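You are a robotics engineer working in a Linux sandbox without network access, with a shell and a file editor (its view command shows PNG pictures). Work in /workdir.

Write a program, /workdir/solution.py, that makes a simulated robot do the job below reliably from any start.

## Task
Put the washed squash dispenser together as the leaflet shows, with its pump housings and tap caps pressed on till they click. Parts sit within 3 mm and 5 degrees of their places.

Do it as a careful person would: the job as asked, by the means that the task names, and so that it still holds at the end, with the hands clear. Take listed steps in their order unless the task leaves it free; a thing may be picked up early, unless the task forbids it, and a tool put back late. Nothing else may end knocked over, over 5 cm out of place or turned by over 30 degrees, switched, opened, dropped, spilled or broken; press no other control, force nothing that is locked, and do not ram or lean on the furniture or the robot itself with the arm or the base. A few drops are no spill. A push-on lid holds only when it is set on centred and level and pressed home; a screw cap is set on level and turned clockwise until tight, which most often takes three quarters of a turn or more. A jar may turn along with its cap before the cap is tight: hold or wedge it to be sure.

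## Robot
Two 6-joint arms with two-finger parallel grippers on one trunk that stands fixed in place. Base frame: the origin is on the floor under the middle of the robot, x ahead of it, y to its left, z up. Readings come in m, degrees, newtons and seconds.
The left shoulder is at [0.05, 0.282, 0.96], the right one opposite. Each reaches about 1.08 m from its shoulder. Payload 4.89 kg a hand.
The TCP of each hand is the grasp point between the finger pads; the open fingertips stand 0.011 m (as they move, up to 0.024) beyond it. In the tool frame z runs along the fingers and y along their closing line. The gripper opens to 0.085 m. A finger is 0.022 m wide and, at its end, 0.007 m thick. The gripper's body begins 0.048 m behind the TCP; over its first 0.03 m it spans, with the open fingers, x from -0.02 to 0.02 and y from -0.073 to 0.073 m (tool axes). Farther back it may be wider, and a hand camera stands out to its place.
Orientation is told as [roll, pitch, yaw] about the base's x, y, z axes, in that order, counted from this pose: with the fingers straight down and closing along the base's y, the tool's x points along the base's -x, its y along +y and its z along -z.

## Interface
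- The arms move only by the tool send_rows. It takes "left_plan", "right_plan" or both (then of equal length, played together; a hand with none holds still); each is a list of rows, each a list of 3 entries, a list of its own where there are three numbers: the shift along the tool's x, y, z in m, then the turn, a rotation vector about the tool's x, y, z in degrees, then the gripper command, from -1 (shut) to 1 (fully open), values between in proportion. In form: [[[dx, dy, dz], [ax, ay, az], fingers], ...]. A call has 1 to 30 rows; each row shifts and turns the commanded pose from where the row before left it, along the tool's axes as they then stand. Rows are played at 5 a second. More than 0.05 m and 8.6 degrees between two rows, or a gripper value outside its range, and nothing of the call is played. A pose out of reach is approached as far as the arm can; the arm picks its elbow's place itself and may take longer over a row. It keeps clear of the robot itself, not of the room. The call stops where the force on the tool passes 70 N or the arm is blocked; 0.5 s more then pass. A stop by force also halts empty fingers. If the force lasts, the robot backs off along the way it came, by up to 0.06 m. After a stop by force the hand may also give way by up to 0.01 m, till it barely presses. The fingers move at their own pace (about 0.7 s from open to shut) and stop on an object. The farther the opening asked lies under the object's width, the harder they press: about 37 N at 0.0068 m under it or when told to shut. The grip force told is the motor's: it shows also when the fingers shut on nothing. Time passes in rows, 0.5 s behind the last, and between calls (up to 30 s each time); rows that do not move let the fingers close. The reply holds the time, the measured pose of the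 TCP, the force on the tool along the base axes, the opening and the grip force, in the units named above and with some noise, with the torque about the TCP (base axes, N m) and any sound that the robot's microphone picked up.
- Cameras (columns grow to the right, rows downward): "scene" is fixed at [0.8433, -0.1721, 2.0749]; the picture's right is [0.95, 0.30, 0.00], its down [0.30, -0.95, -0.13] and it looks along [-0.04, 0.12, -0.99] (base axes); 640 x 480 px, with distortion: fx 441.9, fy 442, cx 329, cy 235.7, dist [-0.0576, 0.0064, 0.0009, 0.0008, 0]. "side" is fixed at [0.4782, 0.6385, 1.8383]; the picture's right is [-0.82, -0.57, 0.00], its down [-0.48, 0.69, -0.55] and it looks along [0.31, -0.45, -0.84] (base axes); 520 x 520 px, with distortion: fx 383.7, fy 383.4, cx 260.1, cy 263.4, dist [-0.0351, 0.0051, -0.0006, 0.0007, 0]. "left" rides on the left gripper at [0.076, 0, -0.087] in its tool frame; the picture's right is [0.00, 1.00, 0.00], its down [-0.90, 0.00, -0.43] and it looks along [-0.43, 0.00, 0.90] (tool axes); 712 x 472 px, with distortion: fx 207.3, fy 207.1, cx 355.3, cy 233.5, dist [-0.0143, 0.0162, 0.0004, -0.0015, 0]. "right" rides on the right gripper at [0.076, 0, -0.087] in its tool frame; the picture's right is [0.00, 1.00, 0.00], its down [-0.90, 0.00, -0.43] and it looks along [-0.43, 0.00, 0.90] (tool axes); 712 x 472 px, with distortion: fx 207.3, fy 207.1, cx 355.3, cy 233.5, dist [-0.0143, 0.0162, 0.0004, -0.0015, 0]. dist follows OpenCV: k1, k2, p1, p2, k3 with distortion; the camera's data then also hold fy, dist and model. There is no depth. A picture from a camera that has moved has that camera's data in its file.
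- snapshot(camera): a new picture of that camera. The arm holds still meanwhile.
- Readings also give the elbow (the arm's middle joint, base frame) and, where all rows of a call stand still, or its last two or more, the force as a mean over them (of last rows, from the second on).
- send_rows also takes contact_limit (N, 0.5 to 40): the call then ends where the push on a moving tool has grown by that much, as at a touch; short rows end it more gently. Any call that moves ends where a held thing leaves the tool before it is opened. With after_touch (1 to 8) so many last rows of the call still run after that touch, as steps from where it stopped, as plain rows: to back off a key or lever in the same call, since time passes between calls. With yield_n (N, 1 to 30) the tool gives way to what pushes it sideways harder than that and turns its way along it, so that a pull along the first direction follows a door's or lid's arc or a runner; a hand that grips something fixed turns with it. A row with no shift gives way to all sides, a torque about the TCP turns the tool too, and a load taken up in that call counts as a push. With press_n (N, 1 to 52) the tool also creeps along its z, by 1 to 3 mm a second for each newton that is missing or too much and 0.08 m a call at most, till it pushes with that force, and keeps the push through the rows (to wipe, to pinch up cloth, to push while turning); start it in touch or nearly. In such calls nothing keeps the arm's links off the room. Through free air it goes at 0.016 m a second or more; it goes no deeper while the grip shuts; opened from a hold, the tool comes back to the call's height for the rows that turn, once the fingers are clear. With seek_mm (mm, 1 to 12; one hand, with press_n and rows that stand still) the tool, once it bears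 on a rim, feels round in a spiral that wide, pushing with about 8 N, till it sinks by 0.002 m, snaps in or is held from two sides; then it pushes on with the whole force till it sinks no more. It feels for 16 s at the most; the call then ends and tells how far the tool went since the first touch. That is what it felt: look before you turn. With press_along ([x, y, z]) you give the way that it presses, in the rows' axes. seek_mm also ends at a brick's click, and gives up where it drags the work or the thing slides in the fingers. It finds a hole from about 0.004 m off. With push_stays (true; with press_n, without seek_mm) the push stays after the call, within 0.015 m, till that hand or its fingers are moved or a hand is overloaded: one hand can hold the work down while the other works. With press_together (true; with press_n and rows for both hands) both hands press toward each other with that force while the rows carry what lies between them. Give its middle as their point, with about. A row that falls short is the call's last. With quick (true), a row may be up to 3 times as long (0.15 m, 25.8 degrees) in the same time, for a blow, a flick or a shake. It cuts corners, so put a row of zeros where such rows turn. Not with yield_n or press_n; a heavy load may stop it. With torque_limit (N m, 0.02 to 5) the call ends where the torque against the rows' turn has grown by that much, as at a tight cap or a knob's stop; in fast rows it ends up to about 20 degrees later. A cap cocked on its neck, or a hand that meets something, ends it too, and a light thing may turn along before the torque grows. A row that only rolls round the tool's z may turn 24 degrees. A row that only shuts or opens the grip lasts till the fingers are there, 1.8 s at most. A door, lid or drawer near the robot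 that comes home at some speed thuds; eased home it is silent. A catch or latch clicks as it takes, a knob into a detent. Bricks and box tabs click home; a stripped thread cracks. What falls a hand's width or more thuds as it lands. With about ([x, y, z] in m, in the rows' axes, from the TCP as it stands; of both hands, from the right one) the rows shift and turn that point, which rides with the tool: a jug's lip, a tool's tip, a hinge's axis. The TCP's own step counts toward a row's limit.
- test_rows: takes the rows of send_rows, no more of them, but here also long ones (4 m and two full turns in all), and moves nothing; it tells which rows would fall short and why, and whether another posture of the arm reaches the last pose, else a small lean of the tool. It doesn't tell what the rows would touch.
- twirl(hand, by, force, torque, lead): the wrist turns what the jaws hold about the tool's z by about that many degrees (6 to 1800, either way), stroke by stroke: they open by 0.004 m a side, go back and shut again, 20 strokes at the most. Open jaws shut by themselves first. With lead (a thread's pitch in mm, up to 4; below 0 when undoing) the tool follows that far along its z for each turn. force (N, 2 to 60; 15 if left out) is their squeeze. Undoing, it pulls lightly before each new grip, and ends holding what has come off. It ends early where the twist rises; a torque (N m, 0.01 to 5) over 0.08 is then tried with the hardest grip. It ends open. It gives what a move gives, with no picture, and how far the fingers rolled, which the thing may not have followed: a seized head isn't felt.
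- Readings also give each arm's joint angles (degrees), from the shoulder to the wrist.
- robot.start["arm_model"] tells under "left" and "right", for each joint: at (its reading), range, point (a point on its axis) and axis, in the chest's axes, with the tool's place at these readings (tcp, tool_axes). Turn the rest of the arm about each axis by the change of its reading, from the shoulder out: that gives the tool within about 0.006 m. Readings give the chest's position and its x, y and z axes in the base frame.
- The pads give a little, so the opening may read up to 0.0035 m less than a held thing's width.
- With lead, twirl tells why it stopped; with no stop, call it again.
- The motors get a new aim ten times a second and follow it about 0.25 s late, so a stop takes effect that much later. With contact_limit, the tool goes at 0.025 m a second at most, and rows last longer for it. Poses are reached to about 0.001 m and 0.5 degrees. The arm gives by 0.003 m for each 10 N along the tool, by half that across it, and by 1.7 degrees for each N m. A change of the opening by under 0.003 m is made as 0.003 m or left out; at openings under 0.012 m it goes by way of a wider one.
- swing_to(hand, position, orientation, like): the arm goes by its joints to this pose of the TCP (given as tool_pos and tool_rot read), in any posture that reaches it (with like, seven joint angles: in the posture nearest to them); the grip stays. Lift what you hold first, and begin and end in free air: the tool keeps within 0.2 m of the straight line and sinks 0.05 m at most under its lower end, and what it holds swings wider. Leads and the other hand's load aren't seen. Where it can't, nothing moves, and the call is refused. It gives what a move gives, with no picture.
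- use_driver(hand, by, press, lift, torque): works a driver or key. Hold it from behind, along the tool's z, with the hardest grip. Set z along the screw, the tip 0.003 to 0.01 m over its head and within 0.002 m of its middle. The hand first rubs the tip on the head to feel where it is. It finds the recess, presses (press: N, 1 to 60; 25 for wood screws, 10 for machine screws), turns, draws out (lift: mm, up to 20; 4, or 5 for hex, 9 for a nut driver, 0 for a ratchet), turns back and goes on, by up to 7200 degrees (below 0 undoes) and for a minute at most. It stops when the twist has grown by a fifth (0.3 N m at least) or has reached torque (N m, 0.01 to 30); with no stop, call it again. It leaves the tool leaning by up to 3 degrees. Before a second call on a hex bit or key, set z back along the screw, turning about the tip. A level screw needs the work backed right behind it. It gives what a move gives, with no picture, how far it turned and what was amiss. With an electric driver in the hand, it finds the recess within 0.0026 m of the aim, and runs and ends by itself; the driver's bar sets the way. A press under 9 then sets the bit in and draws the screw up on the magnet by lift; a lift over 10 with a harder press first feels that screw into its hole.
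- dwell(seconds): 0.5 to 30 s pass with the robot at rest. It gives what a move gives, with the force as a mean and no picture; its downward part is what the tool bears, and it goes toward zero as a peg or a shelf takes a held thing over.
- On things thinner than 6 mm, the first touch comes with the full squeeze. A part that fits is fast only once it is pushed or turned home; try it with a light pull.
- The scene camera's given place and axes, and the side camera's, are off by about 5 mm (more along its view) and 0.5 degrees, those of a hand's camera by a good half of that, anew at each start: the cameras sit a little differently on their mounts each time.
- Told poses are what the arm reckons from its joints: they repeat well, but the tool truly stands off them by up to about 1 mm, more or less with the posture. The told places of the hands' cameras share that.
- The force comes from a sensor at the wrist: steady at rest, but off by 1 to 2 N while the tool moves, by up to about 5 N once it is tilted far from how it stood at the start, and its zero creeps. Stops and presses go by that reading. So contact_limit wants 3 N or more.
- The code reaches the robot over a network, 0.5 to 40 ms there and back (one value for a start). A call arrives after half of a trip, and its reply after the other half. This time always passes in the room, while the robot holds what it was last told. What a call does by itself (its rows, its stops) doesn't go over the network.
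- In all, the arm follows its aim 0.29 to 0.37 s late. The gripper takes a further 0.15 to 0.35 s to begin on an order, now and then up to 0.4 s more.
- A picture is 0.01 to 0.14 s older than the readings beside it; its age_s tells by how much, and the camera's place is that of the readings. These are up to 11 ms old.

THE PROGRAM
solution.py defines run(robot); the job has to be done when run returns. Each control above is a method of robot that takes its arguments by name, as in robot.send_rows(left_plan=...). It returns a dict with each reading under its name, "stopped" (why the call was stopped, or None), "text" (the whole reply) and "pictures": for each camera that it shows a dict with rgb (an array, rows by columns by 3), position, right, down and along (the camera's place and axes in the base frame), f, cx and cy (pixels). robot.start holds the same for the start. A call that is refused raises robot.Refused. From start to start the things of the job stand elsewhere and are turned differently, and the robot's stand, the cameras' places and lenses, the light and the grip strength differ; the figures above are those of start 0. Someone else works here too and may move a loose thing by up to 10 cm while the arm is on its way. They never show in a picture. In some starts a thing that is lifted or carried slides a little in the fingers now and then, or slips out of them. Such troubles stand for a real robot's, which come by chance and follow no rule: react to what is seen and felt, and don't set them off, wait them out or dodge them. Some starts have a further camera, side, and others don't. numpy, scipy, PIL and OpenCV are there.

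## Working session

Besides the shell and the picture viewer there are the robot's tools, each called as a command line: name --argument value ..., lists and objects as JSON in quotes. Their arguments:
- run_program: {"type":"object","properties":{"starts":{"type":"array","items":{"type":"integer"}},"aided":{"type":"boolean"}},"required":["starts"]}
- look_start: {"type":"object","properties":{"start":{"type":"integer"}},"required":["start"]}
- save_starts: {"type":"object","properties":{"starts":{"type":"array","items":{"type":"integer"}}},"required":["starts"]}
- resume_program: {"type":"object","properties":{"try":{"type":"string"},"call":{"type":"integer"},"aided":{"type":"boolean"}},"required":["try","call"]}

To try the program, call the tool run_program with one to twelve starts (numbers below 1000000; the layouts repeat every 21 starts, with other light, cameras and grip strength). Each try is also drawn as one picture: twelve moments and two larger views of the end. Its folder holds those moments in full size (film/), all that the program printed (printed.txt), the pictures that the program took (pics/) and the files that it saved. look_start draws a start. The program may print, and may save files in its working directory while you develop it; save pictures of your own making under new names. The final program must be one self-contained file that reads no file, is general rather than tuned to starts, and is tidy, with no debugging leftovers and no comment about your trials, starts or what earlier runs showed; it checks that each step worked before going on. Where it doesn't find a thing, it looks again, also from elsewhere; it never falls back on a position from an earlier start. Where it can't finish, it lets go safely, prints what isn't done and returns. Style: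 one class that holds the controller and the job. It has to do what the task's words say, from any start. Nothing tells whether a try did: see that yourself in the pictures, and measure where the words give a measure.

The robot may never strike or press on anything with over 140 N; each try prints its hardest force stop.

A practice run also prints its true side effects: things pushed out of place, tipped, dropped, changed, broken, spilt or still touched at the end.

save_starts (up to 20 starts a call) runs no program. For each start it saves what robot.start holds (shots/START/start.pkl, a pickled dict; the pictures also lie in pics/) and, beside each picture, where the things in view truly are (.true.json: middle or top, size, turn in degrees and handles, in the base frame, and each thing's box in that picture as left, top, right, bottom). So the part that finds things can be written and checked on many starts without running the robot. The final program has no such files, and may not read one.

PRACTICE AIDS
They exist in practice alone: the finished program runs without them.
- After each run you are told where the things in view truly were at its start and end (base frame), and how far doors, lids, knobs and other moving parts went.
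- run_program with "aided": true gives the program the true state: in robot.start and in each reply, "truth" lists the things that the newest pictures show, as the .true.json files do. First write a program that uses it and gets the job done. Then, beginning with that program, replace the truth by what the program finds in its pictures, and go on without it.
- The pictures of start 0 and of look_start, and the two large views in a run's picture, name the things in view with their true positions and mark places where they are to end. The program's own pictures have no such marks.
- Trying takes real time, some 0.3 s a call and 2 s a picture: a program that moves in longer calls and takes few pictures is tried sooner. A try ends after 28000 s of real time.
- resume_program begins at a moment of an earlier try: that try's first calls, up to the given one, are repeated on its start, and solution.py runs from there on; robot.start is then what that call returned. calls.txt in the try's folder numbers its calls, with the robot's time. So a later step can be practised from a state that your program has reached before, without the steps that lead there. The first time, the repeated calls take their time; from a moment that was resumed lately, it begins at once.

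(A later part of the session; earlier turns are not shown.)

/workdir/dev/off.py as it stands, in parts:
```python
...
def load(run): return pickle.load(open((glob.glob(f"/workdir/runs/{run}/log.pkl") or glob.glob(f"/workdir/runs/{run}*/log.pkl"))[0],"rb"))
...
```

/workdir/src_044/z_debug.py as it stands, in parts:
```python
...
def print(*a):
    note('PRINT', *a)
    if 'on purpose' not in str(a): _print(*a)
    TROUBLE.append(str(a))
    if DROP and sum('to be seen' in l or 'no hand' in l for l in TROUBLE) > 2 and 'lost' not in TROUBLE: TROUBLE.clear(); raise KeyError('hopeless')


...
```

run_program --starts '[100,101,20,102,103,105,106,107,108,109,110,111]'

```text
start 100: the program ran to its end; ended at 1503 s after 850 calls; force stops 0; side effects: none; picture: runs/044_start100/film.png
truly, at the start (base frame, m): drip pan middle [0.653, -0.058, 0.751], turned -86.0 degrees; drip grid middle [0.641, 0.242, 0.755], turned -96.0 degrees; bowl seal middle [0.779, 0.433, 0.745], turned -83.0 degrees; pump bush middle [0.672, -0.3, 0.747], turned -33.0 degrees; impeller middle [0.757, -0.479, 0.746], turned -153.0 degrees; spray tube middle [0.666, -0.444, 0.777], turned -91.0 degrees; dispenser bowl middle [0.893, 0.17, 0.808], turned -95.0 degrees; tap piston middle [0.646, -0.545, 0.762], turned 46.0 degrees; bowl lid middle [0.91, 0.35, 0.755], turned 12.0 degrees; bowl seal middle [0.739, 0.321, 0.745], turned -70.0 degrees; pump bush middle [0.834, -0.333, 0.747], turned -75.0 degrees; impeller middle [0.739, -0.362, 0.746], turned 145.0 degrees; spray tube middle [0.665, -0.494, 0.777], turned -91.0 degrees; dispenser bowl middle [0.992, -0.313, 0.808], turned 64.0 degrees; tap piston middle [0.607, -0.296, 0.762], turned -6.0 degrees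; bowl lid middle [0.989, -0.535, 0.755], turned -117.0 degrees
truly, at the end (base frame, m): drip pan middle [0.769, -0.049, 0.763], turned -90.0 degrees; drip grid middle [0.768, -0.05, 0.771], turned 90.0 degrees; bowl seal middle [0.901, -0.113, 0.88], turned -125.0 degrees; pump bush middle [0.9, 0.012, 0.912], turned -57.0 degrees; impeller middle [0.9, -0.113, 0.911], turned -119.0 degrees; spray tube middle [0.9, -0.113, 0.958], turned -63.0 degrees; dispenser bowl middle [0.856, 0.013, 0.942], turned -90.0 degrees; tap piston middle [0.774, 0.014, 0.909], turned 94.0 degrees; bowl lid middle [0.88, 0.013, 1.018], turned 90.0 degrees; bowl seal middle [0.901, 0.012, 0.88], turned -85.0 degrees; pump bush middle [0.9, -0.113, 0.912], turned -57.0 degrees; impeller middle [0.9, 0.013, 0.912], turned -129.0 degrees; spray tube middle [0.9, 0.013, 0.958], turned -31.0 degrees; dispenser bowl middle [0.856, -0.113, 0.942], turned -91.0 degrees; tap piston middle [0.773, -0.112, 0.909], turned 11.0 degrees; bowl lid middle [0.88, -0.114, 1.018], turned -91.0 degrees
trying again: the impeller is not between the fingers

start 101: the program ran to its end; ended at 1240 s after 736 calls; force stops 0; side effects: none; picture: runs/044_start101/film.png
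truly, at the start (base frame, m): drip pan middle [0.665, 0.002, 0.751], turned -89.0 degrees; drip grid middle [0.656, 0.33, 0.755], turned -87.0 degrees; bowl seal middle [0.703, 0.509, 0.745], turned 170.0 degrees; pump bush middle [0.605, 0.098, 0.747], turned -122.0 degrees; impeller middle [0.726, -0.3, 0.746], turned 121.0 degrees; spray tube middle [0.675, -0.374, 0.777], turned -113.0 degrees; dispenser bowl middle [0.895, 0.254, 0.808], turned -94.0 degrees; tap piston middle [0.758, -0.204, 0.762], turned 3.0 degrees; bowl lid middle [0.896, 0.448, 0.755], turned -178.0 degrees; bowl seal middle [0.77, 0.387, 0.745], turned -36.0 degrees; pump bush middle [0.604, -0.034, 0.747], turned 49.0 degrees; impeller middle [0.751, -0.491, 0.746], turned -173.0 degrees; spray tube middle [0.656, -0.42, 0.777], turned -113.0 degrees; dispenser bowl middle [0.909, -0.225, 0.808], turned -84.0 degrees; tap piston middle [0.878, -0.404, 0.762], turned 104.0 degrees; bowl lid middle [1.012, -0.417, 0.755], turned -29.0 degrees
truly, at the end (base frame, m): drip pan middle [0.768, 0.001, 0.763], turned -90.0 degrees; drip grid middle [0.768, 0.0, 0.771], turned 90.0 degrees; bowl seal middle [0.901, -0.064, 0.88], turned 125.0 degrees; pump bush middle [0.9, 0.063, 0.912], turned -114.0 degrees; impeller middle [0.901, -0.064, 0.911], turned 78.0 degrees; spray tube middle [0.9, -0.063, 0.958], turned -88.0 degrees; dispenser bowl middle [0.856, 0.063, 0.942], turned -90.0 degrees; tap piston middle [0.773, -0.064, 0.909], turned 19.0 degrees; bowl lid middle [0.881, -0.063, 1.018], turned 90.0 degrees; bowl seal middle [0.901, 0.063, 0.88], turned -55.0 degrees; impeller middle [0.9, 0.063, 0.913], turned -92.0 degrees; spray tube middle [0.9, 0.063, 0.958], turned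 -37.0 degrees; dispenser bowl middle [0.856, -0.063, 0.942], turned -90.0 degrees; tap piston middle [0.774, 0.063, 0.909], turned 142.0 degrees; bowl lid middle [0.881, 0.063, 1.018], turned -90.0 degrees; pump housing middle [0.9, 0.063, 0.92], turned -94.0 degrees

start 20: the program ran to its end; ended at 1723 s after 957 calls; force stops 0; side effects: none; picture: runs/044_start20/film.png
truly, at the start (base frame, m): drip pan middle [0.662, 0.068, 0.751], turned -99.0 degrees; drip grid middle [0.627, 0.424, 0.755], turned -100.0 degrees; bowl seal middle [0.755, 0.495, 0.745], turned -2.0 degrees; pump bush middle [0.754, -0.253, 0.747], turned 125.0 degrees; impeller middle [0.657, -0.143, 0.746], turned -84.0 degrees; spray tube middle [0.632, -0.248, 0.777], turned -82.0 degrees; dispenser bowl middle [0.894, 0.373, 0.808], turned 93.0 degrees; tap piston middle [0.592, 0.094, 0.762], turned -127.0 degrees; bowl lid middle [0.916, 0.55, 0.755], turned 54.0 degrees; bowl seal middle [0.725, 0.399, 0.745], turned -43.0 degrees; pump bush middle [0.708, -0.253, 0.747], turned 115.0 degrees; impeller middle [0.767, -0.379, 0.746], turned 47.0 degrees; spray tube middle [0.64, -0.297, 0.777], turned -82.0 degrees; dispenser bowl middle [0.903, -0.131, 0.808], turned -99.0 degrees; tap piston middle [0.713, -0.313, 0.762], turned -35.0 degrees; bowl lid middle [0.94, -0.314, 0.755], turned 132.0 degrees
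truly, at the end (base frame, m): drip pan middle [0.768, 0.099, 0.763], turned -90.0 degrees; drip grid middle [0.767, 0.1, 0.771], turned 90.0 degrees; bowl seal middle [0.901, 0.036, 0.88], turned -45.0 degrees; impeller middle [0.9, 0.037, 0.911], turned -68.0 degrees; spray tube middle [0.9, 0.037, 0.958], turned -56.0 degrees; dispenser bowl middle [0.856, 0.163, 0.942], turned -90.0 degrees; tap piston middle [0.773, 0.163, 0.909], turned -116.0 degrees; bowl lid middle [0.88, 0.163, 1.018], turned -90.0 degrees; bowl seal middle [0.901, 0.163, 0.88], turned -74.0 degrees; impeller middle [0.9, 0.163, 0.911], turned -15.0 degrees; spray tube middle [0.9, 0.163, 0.958], turned -8.0 degrees; dispenser bowl middle [0.857, 0.036, 0.942], turned -90.0 degrees; tap piston middle [0.774, 0.036, 0.909], turned -7.0 degrees; bowl lid middle [0.881, 0.037, 1.018], turned 90.0 degrees; pump housing middle [0.9, 0.163, 0.92], turned -94.0 degrees; tap cap middle [0.773, 0.163, 0.928], turned -82.0 degrees
trying again: the spray tube slipped out of the fingers
trying again: the spray tube slipped out of the fingers
trying again: the bowl lid slipped out of the fingers

start 102: the program ran to its end; ended at 1074 s after 630 calls; force stops 0; side effects: none; picture: runs/044_start102/film.png
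truly, at the start (base frame, m): drip pan middle [0.658, -0.067, 0.751], turned -76.0 degrees; drip grid middle [0.633, 0.242, 0.755], turned -91.0 degrees; bowl seal middle [0.758, 0.461, 0.745], turned -6.0 degrees; pump bush middle [0.713, -0.217, 0.747], turned -9.0 degrees; impeller middle [0.737, -0.32, 0.746], turned -124.0 degrees; spray tube middle [0.643, -0.454, 0.777], turned -78.0 degrees; dispenser bowl middle [0.926, 0.179, 0.808], turned -97.0 degrees; tap piston middle [0.715, -0.436, 0.762], turned 107.0 degrees; bowl lid middle [0.892, 0.374, 0.755], turned -16.0 degrees; bowl seal middle [0.764, 0.351, 0.745], turned 179.0 degrees; pump bush middle [0.637, -0.388, 0.747], turned -40.0 degrees; impeller middle [0.636, -0.281, 0.746], turned -131.0 degrees; spray tube middle [0.654, -0.503, 0.777], turned -78.0 degrees; dispenser bowl middle [0.972, -0.302, 0.808], turned -70.0 degrees; tap piston middle [0.73, -0.401, 0.762], turned -165.0 degrees; bowl lid middle [0.932, -0.494, 0.755], turned -115.0 degrees
truly, at the end (base frame, m): drip pan middle [0.768, -0.05, 0.763], turned -90.0 degrees; drip grid middle [0.768, -0.051, 0.771], turned 90.0 degrees; bowl seal middle [0.901, -0.113, 0.88], turned -64.0 degrees; pump bush middle [0.9, -0.113, 0.912], turned 0.0 degrees; impeller middle [0.9, -0.113, 0.911], turned -110.0 degrees; spray tube middle [0.9, -0.113, 0.958], turned -44.0 degrees; dispenser bowl middle [0.855, 0.013, 0.942], turned -91.0 degrees; tap piston middle [0.773, 0.014, 0.909], turned 139.0 degrees; bowl lid middle [0.88, 0.014, 1.018], turned -91.0 degrees; bowl seal middle [0.9, 0.013, 0.88], turned 161.0 degrees; impeller middle [0.9, 0.013, 0.911], turned -113.0 degrees; spray tube middle [0.9, 0.013, 0.958], turned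 -28.0 degrees; dispenser bowl middle [0.855, -0.114, 0.942], turned -90.0 degrees; tap piston middle [0.773, -0.113, 0.909], turned -65.0 degrees; bowl lid middle [0.88, -0.114, 1.018], turned -90.0 degrees; pump housing middle [0.9, 0.013, 0.92], turned -75.0 degrees

start 103: the program ran to its end; ended at 1307 s after 775 calls; force stops 0; side effects: none; picture: runs/044_start103/film.png
truly, at the start (base frame, m): drip pan middle [0.671, 0.046, 0.751], turned -97.0 degrees; drip grid middle [0.628, 0.414, 0.755], turned 91.0 degrees; bowl seal middle [0.823, 0.447, 0.745], turned -95.0 degrees; pump bush middle [0.61, -0.246, 0.747], turned 43.0 degrees; impeller middle [0.686, -0.165, 0.746], turned -40.0 degrees; spray tube middle [0.673, -0.374, 0.777], turned -90.0 degrees; dispenser bowl middle [0.956, 0.289, 0.808], turned -89.0 degrees; tap piston middle [0.696, -0.09, 0.762], turned -20.0 degrees; bowl lid middle [0.983, 0.502, 0.755], turned 36.0 degrees; bowl seal middle [0.807, 0.352, 0.745], turned -179.0 degrees; pump bush middle [0.596, 0.034, 0.747], turned 135.0 degrees; impeller middle [0.662, -0.294, 0.746], turned -74.0 degrees; spray tube middle [0.673, -0.424, 0.777], turned -90.0 degrees; dispenser bowl middle [0.992, -0.192, 0.808], turned -104.0 degrees; tap piston middle [0.786, -0.301, 0.762], turned 81.0 degrees; bowl lid middle [0.938, -0.413, 0.755], turned -44.0 degrees
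truly, at the end (base frame, m): drip pan middle [0.768, 0.05, 0.763], turned -90.0 degrees; drip grid middle [0.767, 0.049, 0.771], turned -90.0 degrees; bowl seal middle [0.901, -0.013, 0.88], turned -129.0 degrees; impeller middle [0.9, 0.113, 0.911], turned -23.0 degrees; spray tube middle [0.9, -0.013, 0.958], turned -67.0 degrees; dispenser bowl middle [0.857, 0.113, 0.942], turned -90.0 degrees; tap piston middle [0.773, -0.013, 0.909], turned -16.0 degrees; bowl lid middle [0.882, 0.113, 1.018], turned -90.0 degrees; bowl seal middle [0.901, 0.112, 0.88], turned 160.0 degrees; impeller middle [0.9, -0.013, 0.911], turned -42.0 degrees; spray tube middle [0.9, 0.113, 0.958], turned 98.0 degrees; dispenser bowl middle [0.856, -0.013, 0.942], turned -90.0 degrees; tap piston middle [0.774, 0.114, 0.909], turned 109.0 degrees; bowl lid middle [0.88, -0.014, 1.018], turned 90.0 degrees; pump housing middle [0.9, 0.113, 0.92], turned -86.0 degrees; tap cap middle [0.774, 0.113, 0.928], turned 143.0 degrees
trying again: the drip pan is not between the fingers

start 105: the program ran to its end; ended at 1219 s after 718 calls; force stops 0; side effects: none; picture: runs/044_start105/film.png
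truly, at the start (base frame, m): drip pan middle [0.697, 0.001, 0.751], turned -89.0 degrees; drip grid middle [0.697, 0.286, 0.755], turned -88.0 degrees; bowl seal middle [0.74, 0.447, 0.745], turned 0.0 degrees; pump bush middle [0.749, -0.093, 0.747], turned -74.0 degrees; impeller middle [0.78, -0.327, 0.746], turned -125.0 degrees; spray tube middle [0.69, -0.357, 0.777], turned -67.0 degrees; dispenser bowl middle [0.983, 0.233, 0.808], turned -81.0 degrees; tap piston middle [0.655, -0.233, 0.762], turned -1.0 degrees; bowl lid middle [0.95, 0.413, 0.755], turned -146.0 degrees; bowl seal middle [0.784, 0.336, 0.745], turned 158.0 degrees; pump bush middle [0.779, -0.394, 0.747], turned -89.0 degrees; impeller middle [0.79, -0.464, 0.746], turned 54.0 degrees; spray tube middle [0.71, -0.403, 0.777], turned -67.0 degrees; dispenser bowl middle [0.951, -0.269, 0.808], turned -81.0 degrees; tap piston middle [0.709, -0.463, 0.762], turned -37.0 degrees; bowl lid middle [0.986, -0.453, 0.755], turned -76.0 degrees
truly, at the end (base frame, m): drip pan middle [0.819, -0.001, 0.763], turned -90.0 degrees; drip grid middle [0.818, 0.0, 0.771], turned 90.0 degrees; bowl seal middle [0.951, -0.063, 0.88], turned -44.0 degrees; pump bush middle [0.95, 0.062, 0.912], turned -56.0 degrees; impeller middle [0.95, -0.063, 0.911], turned -93.0 degrees; spray tube middle [0.95, -0.063, 0.958], turned -47.0 degrees; dispenser bowl middle [0.907, 0.063, 0.942], turned -91.0 degrees; tap piston middle [0.824, -0.064, 0.909], turned 16.0 degrees; bowl lid middle [0.931, 0.064, 1.018], turned -91.0 degrees; bowl seal middle [0.951, 0.063, 0.88], turned 135.0 degrees; pump bush middle [0.95, -0.063, 0.912], turned -20.0 degrees; impeller middle [0.95, 0.062, 0.911], turned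 -135.0 degrees; spray tube middle [0.95, 0.063, 0.958], turned -21.0 degrees; dispenser bowl middle [0.906, -0.063, 0.942], turned -90.0 degrees; bowl lid middle [0.931, -0.064, 1.018], turned -90.0 degrees; pump housing middle [0.95, 0.063, 0.92], turned -96.0 degrees

start 106: the program ran to its end; ended at 1359 s after 792 calls; force stops 0; side effects: none; picture: runs/044_start106/film.png
truly, at the start (base frame, m): drip pan middle [0.673, -0.039, 0.751], turned -90.0 degrees; drip grid middle [0.641, 0.301, 0.755], turned -88.0 degrees; bowl seal middle [0.778, 0.461, 0.745], turned -85.0 degrees; pump bush middle [0.639, -0.183, 0.747], turned 30.0 degrees; impeller middle [0.862, -0.373, 0.746], turned -60.0 degrees; spray tube middle [0.664, -0.334, 0.777], turned -113.0 degrees; dispenser bowl middle [0.879, 0.233, 0.808], turned -85.0 degrees; tap piston middle [0.725, -0.261, 0.762], turned -66.0 degrees; bowl lid middle [0.983, 0.433, 0.755], turned 35.0 degrees; bowl seal middle [0.67, 0.526, 0.745], turned -129.0 degrees; pump bush middle [0.62, -0.222, 0.747], turned 120.0 degrees; impeller middle [0.775, -0.33, 0.746], turned -154.0 degrees; spray tube middle [0.645, -0.381, 0.777], turned -113.0 degrees; dispenser bowl middle [1.044, -0.243, 0.808], turned 93.0 degrees; tap piston middle [0.658, -0.248, 0.762], turned 110.0 degrees; bowl lid middle [0.909, -0.522, 0.755], turned -169.0 degrees
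truly, at the end (base frame, m): drip pan middle [0.769, -0.001, 0.763], turned -90.0 degrees; drip grid middle [0.768, 0.0, 0.771], turned 90.0 degrees; bowl seal middle [0.901, 0.063, 0.88], turned -116.0 degrees; pump bush middle [0.9, -0.063, 0.912], turned 30.0 degrees; impeller middle [0.899, -0.063, 0.911], turned -37.0 degrees; spray tube middle [0.9, -0.063, 0.958], turned -97.0 degrees; dispenser bowl middle [0.855, 0.063, 0.942], turned -90.0 degrees; tap piston middle [0.773, -0.063, 0.909], turned -51.0 degrees; bowl lid middle [0.88, 0.063, 1.018], turned -90.0 degrees; bowl seal middle [0.901, -0.063, 0.88], turned 175.0 degrees; pump bush middle [0.9, 0.063, 0.912], turned 131.0 degrees; impeller middle [0.899, 0.063, 0.911], turned -133.0 degrees; spray tube middle [0.9, 0.063, 0.958], turned -79.0 degrees; dispenser bowl middle [0.855, -0.064, 0.942], turned -91.0 degrees; tap piston middle [0.773, 0.063, 0.909], turned 133.0 degrees; bowl lid middle [0.879, -0.064, 1.018], turned -91.0 degrees
trying again: the pump bush is not between the fingers

start 107: the program ran to its end; ended at 1094 s after 634 calls; force stops 0; side effects: none; picture: runs/044_start107/film.png
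truly, at the start (base frame, m): drip pan middle [0.653, 0.129, 0.751], turned -101.0 degrees; drip grid middle [0.637, 0.401, 0.755], turned -90.0 degrees; bowl seal middle [0.712, 0.566, 0.745], turned -83.0 degrees; pump bush middle [0.771, -0.339, 0.747], turned -86.0 degrees; impeller middle [0.631, -0.074, 0.746], turned 30.0 degrees; spray tube middle [0.633, -0.267, 0.777], turned -94.0 degrees; dispenser bowl middle [0.916, 0.359, 0.808], turned -68.0 degrees; tap piston middle [0.683, -0.223, 0.762], turned 164.0 degrees; bowl lid middle [0.856, 0.549, 0.755], turned 92.0 degrees; bowl seal middle [0.721, 0.426, 0.745], turned -74.0 degrees; pump bush middle [0.69, -0.055, 0.747], turned 119.0 degrees; impeller middle [0.736, -0.124, 0.746], turned 40.0 degrees; spray tube middle [0.63, -0.317, 0.777], turned -94.0 degrees; dispenser bowl middle [0.885, -0.12, 0.808], turned -91.0 degrees; tap piston middle [0.871, -0.215, 0.762], turned -105.0 degrees; bowl lid middle [0.909, -0.331, 0.755], turned -21.0 degrees
truly, at the end (base frame, m): drip pan middle [0.769, 0.1, 0.763], turned -90.0 degrees; drip grid middle [0.768, 0.1, 0.771], turned 90.0 degrees; bowl seal middle [0.901, 0.037, 0.88], turned -107.0 degrees; impeller middle [0.9, 0.038, 0.911], turned 47.0 degrees; spray tube middle [0.9, 0.037, 0.958], turned -75.0 degrees; dispenser bowl middle [0.856, 0.163, 0.942], turned -90.0 degrees; tap piston middle [0.774, 0.163, 0.909], turned -169.0 degrees; bowl lid middle [0.881, 0.163, 1.018], turned 89.0 degrees; bowl seal middle [0.901, 0.163, 0.88], turned -97.0 degrees; impeller middle [0.901, 0.164, 0.911], turned 57.0 degrees; spray tube middle [0.9, 0.163, 0.958], turned -57.0 degrees; dispenser bowl middle [0.856, 0.037, 0.942], turned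 -90.0 degrees; bowl lid middle [0.881, 0.037, 1.018], turned -90.0 degrees; pump housing middle [0.9, 0.163, 0.92], turned -88.0 degrees; tap cap middle [0.774, 0.164, 0.928], turned -35.0 degrees; pump housing middle [0.9, 0.037, 0.92], turned 52.0 degrees

start 108: the program ran to its end; ended at 1260 s after 713 calls; force stops 0; side effects: none; picture: runs/044_start108/film.png
truly, at the start (base frame, m): drip pan middle [0.641, -0.023, 0.751], turned -96.0 degrees; drip grid middle [0.639, 0.297, 0.755], turned -97.0 degrees; bowl seal middle [0.771, 0.531, 0.745], turned -137.0 degrees; pump bush middle [0.62, -0.257, 0.747], turned -80.0 degrees; impeller middle [0.827, -0.274, 0.746], turned -177.0 degrees; spray tube middle [0.641, -0.366, 0.777], turned -96.0 degrees; dispenser bowl middle [0.913, 0.234, 0.808], turned -81.0 degrees; tap piston middle [0.7, -0.456, 0.762], turned 67.0 degrees; bowl lid middle [0.983, 0.422, 0.755], turned 24.0 degrees; bowl seal middle [0.788, 0.381, 0.745], turned -61.0 degrees; pump bush middle [0.69, -0.25, 0.747], turned 37.0 degrees; impeller middle [0.751, -0.287, 0.746], turned -154.0 degrees; spray tube middle [0.636, -0.415, 0.777], turned -96.0 degrees; dispenser bowl middle [0.957, -0.25, 0.808], turned 9.0 degrees; tap piston middle [0.83, -0.321, 0.762], turned -157.0 degrees; bowl lid middle [0.82, -0.496, 0.755], turned 178.0 degrees
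truly, at the end (base frame, m): drip pan middle [0.768, 0.0, 0.763], turned -90.0 degrees; drip grid middle [0.768, -0.001, 0.771], turned 90.0 degrees; bowl seal middle [0.901, -0.063, 0.88], turned -175.0 degrees; pump bush middle [0.9, 0.063, 0.912], turned -49.0 degrees; impeller middle [0.9, 0.063, 0.911], turned 157.0 degrees; spray tube middle [0.9, -0.063, 0.958], turned -73.0 degrees; dispenser bowl middle [0.856, 0.063, 0.942], turned -90.0 degrees; tap piston middle [0.774, 0.064, 0.909], turned 106.0 degrees; bowl lid middle [0.881, -0.063, 1.018], turned 91.0 degrees; bowl seal middle [0.901, 0.063, 0.88], turned -76.0 degrees; pump bush middle [0.9, -0.064, 0.912], turned 47.0 degrees; impeller middle [0.9, -0.064, 0.911], turned -139.0 degrees; spray tube middle [0.9, 0.063, 0.958], turned -42.0 degrees; dispenser bowl middle [0.856, -0.064, 0.942], turned -89.0 degrees; tap piston middle [0.773, -0.064, 0.909], turned -138.0 degrees; bowl lid middle [0.881, 0.064, 1.018], turned -90.0 degrees

start 109: the program ran to its end; ended at 1244 s after 691 calls; force stops 0; side effects: none; picture: runs/044_start109/film.png
truly, at the start (base frame, m): drip pan middle [0.667, -0.008, 0.751], turned -86.0 degrees; drip grid middle [0.643, 0.322, 0.755], turned 98.0 degrees; bowl seal middle [0.699, 0.485, 0.745], turned 154.0 degrees; pump bush middle [0.612, -0.199, 0.747], turned 33.0 degrees; impeller middle [0.738, -0.27, 0.746], turned -83.0 degrees; spray tube middle [0.669, -0.394, 0.777], turned -85.0 degrees; dispenser bowl middle [0.936, 0.272, 0.808], turned -99.0 degrees; tap piston middle [0.979, -0.43, 0.762], turned -172.0 degrees; bowl lid middle [0.896, 0.448, 0.755], turned -170.0 degrees; bowl seal middle [0.774, 0.304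, 0.745], turned -95.0 degrees; pump bush middle [0.618, -0.351, 0.747], turned 76.0 degrees; impeller middle [0.728, -0.341, 0.746], turned -89.0 degrees; spray tube middle [0.673, -0.444, 0.777], turned -85.0 degrees; dispenser bowl middle [0.913, -0.275, 0.808], turned 67.0 degrees; tap piston middle [0.776, -0.4, 0.762], turned -174.0 degrees; bowl lid middle [0.833, -0.485, 0.755], turned 93.0 degrees
truly, at the end (base frame, m): drip pan middle [0.768, -0.001, 0.763], turned -90.0 degrees; drip grid middle [0.767, 0.0, 0.771], turned -90.0 degrees; bowl seal middle [0.901, -0.063, 0.88], turned 123.0 degrees; pump bush middle [0.9, -0.064, 0.912], turned 48.0 degrees; impeller middle [0.9, -0.063, 0.911], turned -63.0 degrees; spray tube middle [0.9, -0.063, 0.958], turned -65.0 degrees; dispenser bowl middle [0.856, 0.062, 0.942], turned -90.0 degrees; tap piston middle [0.773, 0.062, 0.909], turned -131.0 degrees; bowl lid middle [0.881, 0.063, 1.018], turned 90.0 degrees; bowl seal middle [0.901, 0.063, 0.88], turned -115.0 degrees; pump bush middle [0.9, 0.063, 0.912], turned 105.0 degrees; impeller middle [0.9, 0.063, 0.911], turned -70.0 degrees; spray tube middle [0.9, 0.063, 0.958], turned -47.0 degrees; dispenser bowl middle [0.856, -0.063, 0.942], turned -90.0 degrees; tap piston middle [0.774, -0.064, 0.909], turned -150.0 degrees; bowl lid middle [0.88, -0.064, 1.018], turned -90.0 degrees
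trying again: the tap cap isn't where it was

start 110: the program ran to its end; ended at 1171 s after 701 calls; force stops 0; side effects: none; picture: runs/044_start110/film.png
truly, at the start (base frame, m): drip pan middle [0.64, -0.088, 0.751], turned -90.0 degrees; drip grid middle [0.635, 0.366, 0.755], turned -94.0 degrees; bowl seal middle [0.769, 0.308, 0.745], turned 135.0 degrees; pump bush middle [0.791, -0.459, 0.747], turned -74.0 degrees; impeller middle [0.775, -0.372, 0.746], turned -114.0 degrees; spray tube middle [0.64, -0.459, 0.777], turned -88.0 degrees; dispenser bowl middle [0.887, 0.168, 0.808], turned -88.0 degrees; tap piston middle [0.7, -0.377, 0.762], turned 146.0 degrees; bowl lid middle [0.925, 0.395, 0.755], turned 55.0 degrees; bowl seal middle [0.776, 0.418, 0.745], turned -91.0 degrees; pump bush middle [0.767, -0.621, 0.747], turned 141.0 degrees; impeller middle [0.716, -0.48, 0.746], turned 100.0 degrees; spray tube middle [0.642, -0.509, 0.777], turned -88.0 degrees; dispenser bowl middle [0.919, -0.277, 0.808], turned -91.0 degrees; tap piston middle [1.083, -0.342, 0.762], turned -142.0 degrees; bowl lid middle [0.914, -0.488, 0.755], turned 84.0 degrees
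truly, at the end (base frame, m): drip pan middle [0.769, -0.05, 0.763], turned -90.0 degrees; drip grid middle [0.769, -0.05, 0.771], turned 90.0 degrees; bowl seal middle [0.901, 0.013, 0.88], turned 115.0 degrees; impeller middle [0.9, -0.113, 0.911], turned -73.0 degrees; spray tube middle [0.9, -0.113, 0.958], turned -65.0 degrees; dispenser bowl middle [0.856, 0.013, 0.942], turned -91.0 degrees; tap piston middle [0.773, -0.115, 0.909], turned 170.0 degrees; bowl lid middle [0.88, 0.013, 1.018], turned -91.0 degrees; bowl seal middle [0.901, -0.113, 0.88], turned -127.0 degrees; impeller middle [0.9, 0.013, 0.911], turned -172.0 degrees; spray tube middle [0.9, 0.013, 0.958], turned -49.0 degrees; dispenser bowl middle [0.856, -0.114, 0.942], turned -90.0 degrees; bowl lid middle [0.88, -0.114, 1.018], turned 90.0 degrees; pump housing middle [0.9, 0.013, 0.92], turned 138.0 degrees; tap cap middle [0.773, 0.014, 0.928], turned -112.0 degrees; pump housing middle [0.9, -0.113, 0.92], turned -21.0 degrees

start 111: the program ran to its end; ended at 1242 s after 710 calls; force stops 0; side effects: none; picture: runs/044_start111/film.png
truly, at the start (base frame, m): drip pan middle [0.658, 0.014, 0.751], turned -93.0 degrees; drip grid middle [0.644, 0.251, 0.755], turned -81.0 degrees; bowl seal middle [0.688, 0.499, 0.745], turned 7.0 degrees; pump bush middle [0.595, 0.094, 0.747], turned 178.0 degrees; impeller middle [0.821, -0.262, 0.746], turned -170.0 degrees; spray tube middle [0.677, -0.419, 0.777], turned -98.0 degrees; dispenser bowl middle [0.859, 0.276, 0.808], turned 169.0 degrees; tap piston middle [0.746, -0.356, 0.762], turned -65.0 degrees; bowl lid middle [0.907, 0.478, 0.755], turned 111.0 degrees; bowl seal middle [1.043, 0.28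, 0.745], turned 145.0 degrees; pump bush middle [0.63, -0.12, 0.747], turned -35.0 degrees; impeller middle [0.675, -0.287, 0.746], turned 155.0 degrees; spray tube middle [0.67, -0.468, 0.777], turned -98.0 degrees; dispenser bowl middle [0.981, -0.217, 0.808], turned -93.0 degrees; tap piston middle [0.628, -0.246, 0.762], turned -165.0 degrees; bowl lid middle [0.976, -0.391, 0.755], turned 174.0 degrees
truly, at the end (base frame, m): drip pan middle [0.768, 0.0, 0.763], turned -90.0 degrees; drip grid middle [0.767, 0.0, 0.771], turned 90.0 degrees; bowl seal middle [0.901, -0.063, 0.88], turned -36.0 degrees; impeller middle [0.9, -0.063, 0.911], turned -159.0 degrees; spray tube middle [0.9, -0.063, 0.958], turned -72.0 degrees; dispenser bowl middle [0.856, 0.062, 0.942], turned -89.0 degrees; tap piston middle [0.773, 0.062, 0.909], turned -32.0 degrees; bowl lid middle [0.881, 0.063, 1.018], turned 91.0 degrees; bowl seal middle [0.901, 0.063, 0.88], turned 132.0 degrees; pump bush middle [0.9, -0.063, 0.912], turned -16.0 degrees; impeller middle [0.899, 0.062, 0.911], turned 157.0 degrees; spray tube middle [0.9, 0.063, 0.958], turned -36.0 degrees; dispenser bowl middle [0.856, -0.064, 0.942], turned -90.0 degrees; tap piston middle [0.773, -0.064, 0.909], turned -157.0 degrees; bowl lid middle [0.881, -0.065, 1.018], turned -91.0 degrees; pump housing middle [0.9, 0.063, 0.92], turned -97.0 degrees
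```

```bash
cd /workdir && cp solution.py dev/solution_044.py && ls runs/044_start100 runs/044_start100/film; ls runs/044_start100/pics | tail -4; head -c 600 runs/044_start100/calls.txt; for d in runs/044_*; do echo -n "$(basename $d) snap:$(grep -c -i snap $d/calls.txt) thud:$(grep -c -i thud $d/calls.txt); "; done; python3 -c "
from PIL import Image; print(Image.open('runs/044_start100/film.png').size)"
```

```text
runs/044_start100:
calls.txt
film
film.png
pics
printed.txt
solution.py

runs/044_start100/film:
00_0s.png
01_63s.png
02_98s.png
03_158s.png
04_245s.png
05_342s.png
06_537s.png
07_698s.png
08_861s.png
09_1060s.png
10_1244s.png
11_1503s.png
909_left.json
909_left.png
911_left.json
911_left.png
1 5.4 s send_rows
2 8.1 s send_rows
3 8.1 s snapshot
4 13.6 s send_rows
5 13.6 s snapshot
6 16.8 s send_rows
7 16.8 s snapshot
8 19.9 s send_rows
9 20.0 s snapshot
10 22.7 s send_rows
11 22.7 s snapshot
12 26.3 s send_rows
13 26.3 s snapshot
14 29.0 s send_rows
15 29.1 s snapshot
16 35.0 s send_rows
17 40.5 s send_rows
18 40.5 s snapshot
19 43.7 s send_rows
20 43.7 s snapshot
21 62.8 s send_rows
22 70.4 s send_rows
23 70.4 s snapshot
24 72.2 s send_rows
25 74.7 s send_rows
26 76.3 s send_rows
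27 78.2 s send_rows
28 78.3 s snapshot
29 80.3 s send_rows
30 82.4 s send_rows
31 82.5 s snapshot
32 8044_start100 snap:146 thud:0; 044_start101 snap:129 thud:0; 044_start102 snap:131 thud:0; 044_start103 snap:143 thud:0; 044_start105 snap:129 thud:0; 044_start106 snap:146 thud:0; 044_start107 snap:130 thud:0; 044_start108 snap:134 thud:0; 044_start109 snap:146 thud:0; 044_start110 snap:129 thud:0; 044_start111 snap:129 thud:0; 044_start20 snap:182 thud:0; (1280, 1000)
```

View /workdir/runs/044_start20/film.png

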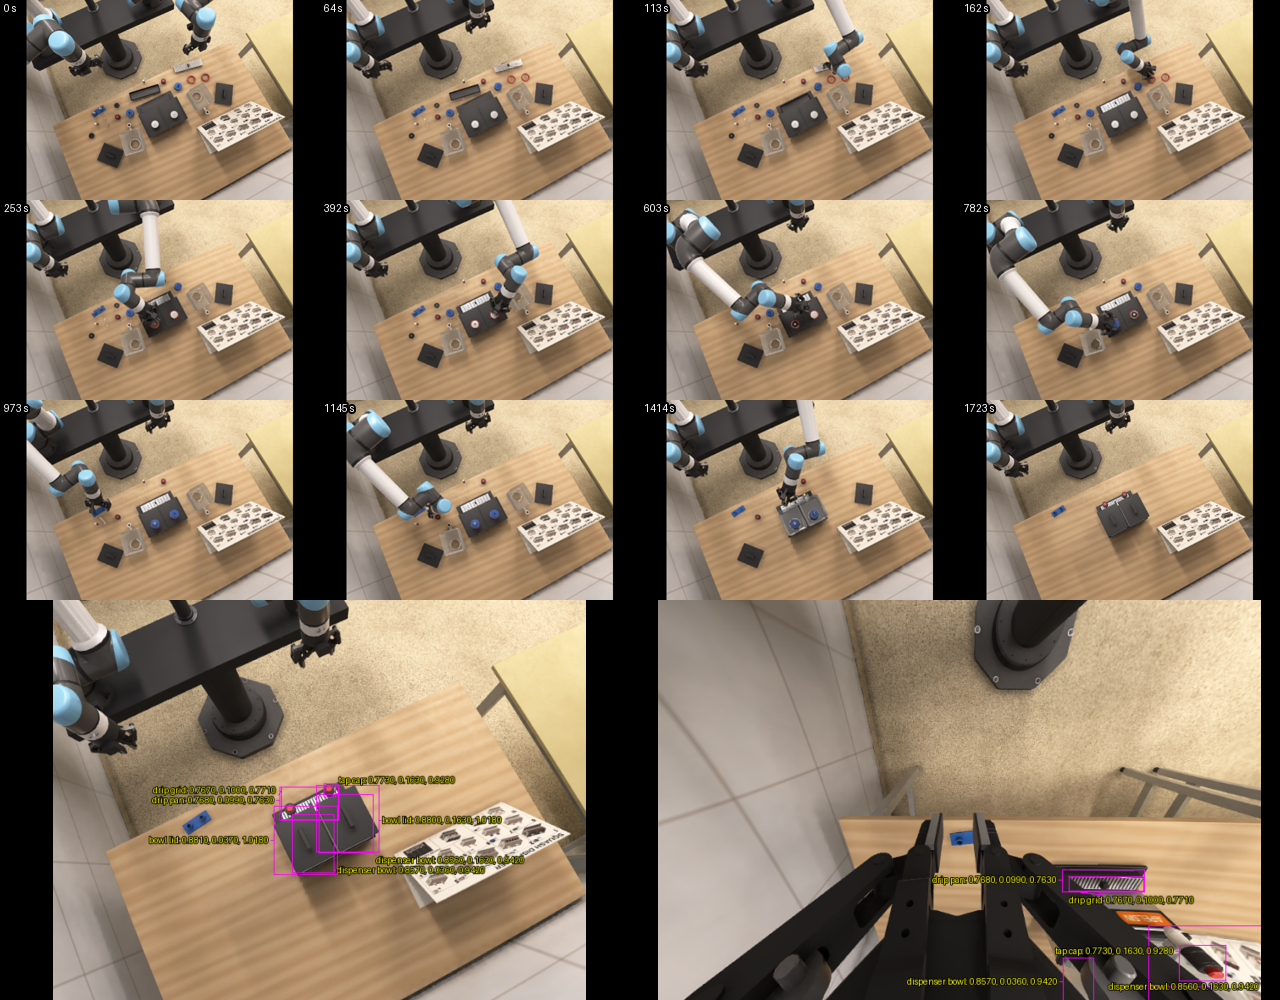

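```bash
cd /workdir && cat > dev/ends.py <<'E'
import sys,glob,cv2,numpy as np
ims=[]
for d in sorted(glob.glob(f'/workdir/runs/{sys.argv[1]}_start*')):
    im=cv2.imread(sorted(glob.glob(d+'/film/11_*'))[0]); im=cv2.resize(im,(640,480))[70:430,60:580].copy()
    cv2.putText(im,d.split('start')[-1],(5,30),0,1,(0,0,255),2); ims.append(im)
ims+=[ims[0]*0]*(-len(ims)%3)
cv2.imwrite('/tmp/m.png',np.vstack([np.hstack(ims[i:i+3]) for i in range(0,len(ims),3)]))
E
python3 dev/ends.py 044
```

```text
(no output)
```

View /tmp/m.png

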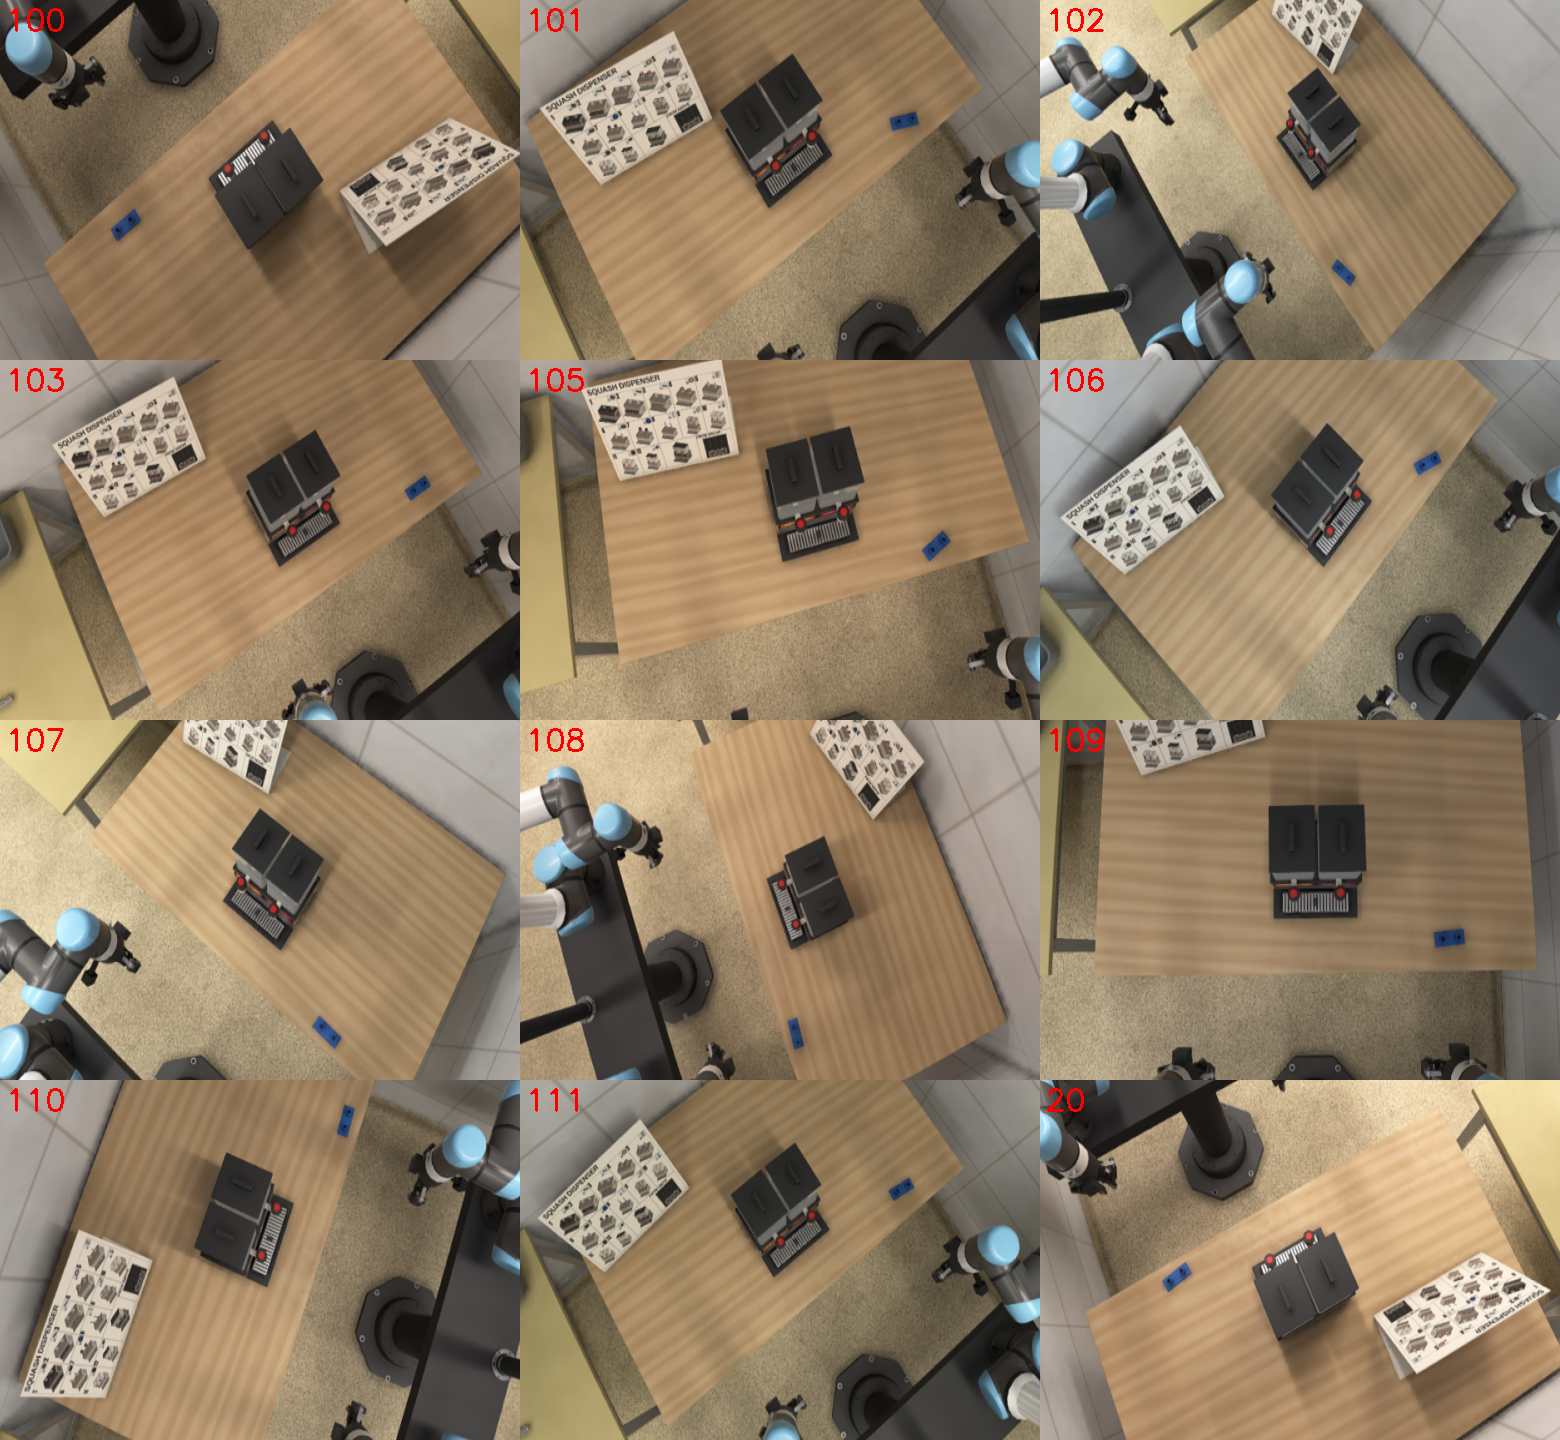

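```bash
cd /workdir && cat > dev/pre.py <<'E'
"""pre.py RUN..: the pictures just before each later survey of a final-build run."""
import sys,glob,json,cv2,numpy as np,os
rows=[]
for run in sys.argv[1:]:
    fs=sorted((f for f in glob.glob(f'/workdir/runs/{run}/pics/*.json') if 'true' not in f and ('left' in f or 'right' in f)),key=lambda f:int(os.path.basename(f).split('_')[0]))
    z=np.array([json.load(open(f))['position'] for f in fs])
    far=[i for i in range(12,len(fs)-7) if (z[i:i+7,2]>1.09).all() and np.ptp(z[i:i+7,1])>0.6]
    starts=[i for i in far if i-1 not in far]
    print(run,[(i,os.path.basename(fs[i])) for i in starts])
    for i in starts[:1]:
        row=[]
        for f in fs[i-3:i+1]:
            im=cv2.imread(f[:-5]+'.png')[60:400,156:556].copy(); cv2.putText(im,run[4:]+' '+os.path.basename(f)[:-5],(5,20),0,0.6,(0,255,255),2); row.append(im)
        rows.append(np.hstack(row))
cv2.imwrite('/tmp/m.png',np.vstack(rows))
E
python3 dev/pre.py 044_start100 044_start103 044_start106 044_start109
```

```text
044_start100 [(47, '284_right.json')]
044_start103 [(12, '041_left.json')]
044_start106 [(35, '245_left.json')]
044_start109 [(112, '601_right.json')]
```

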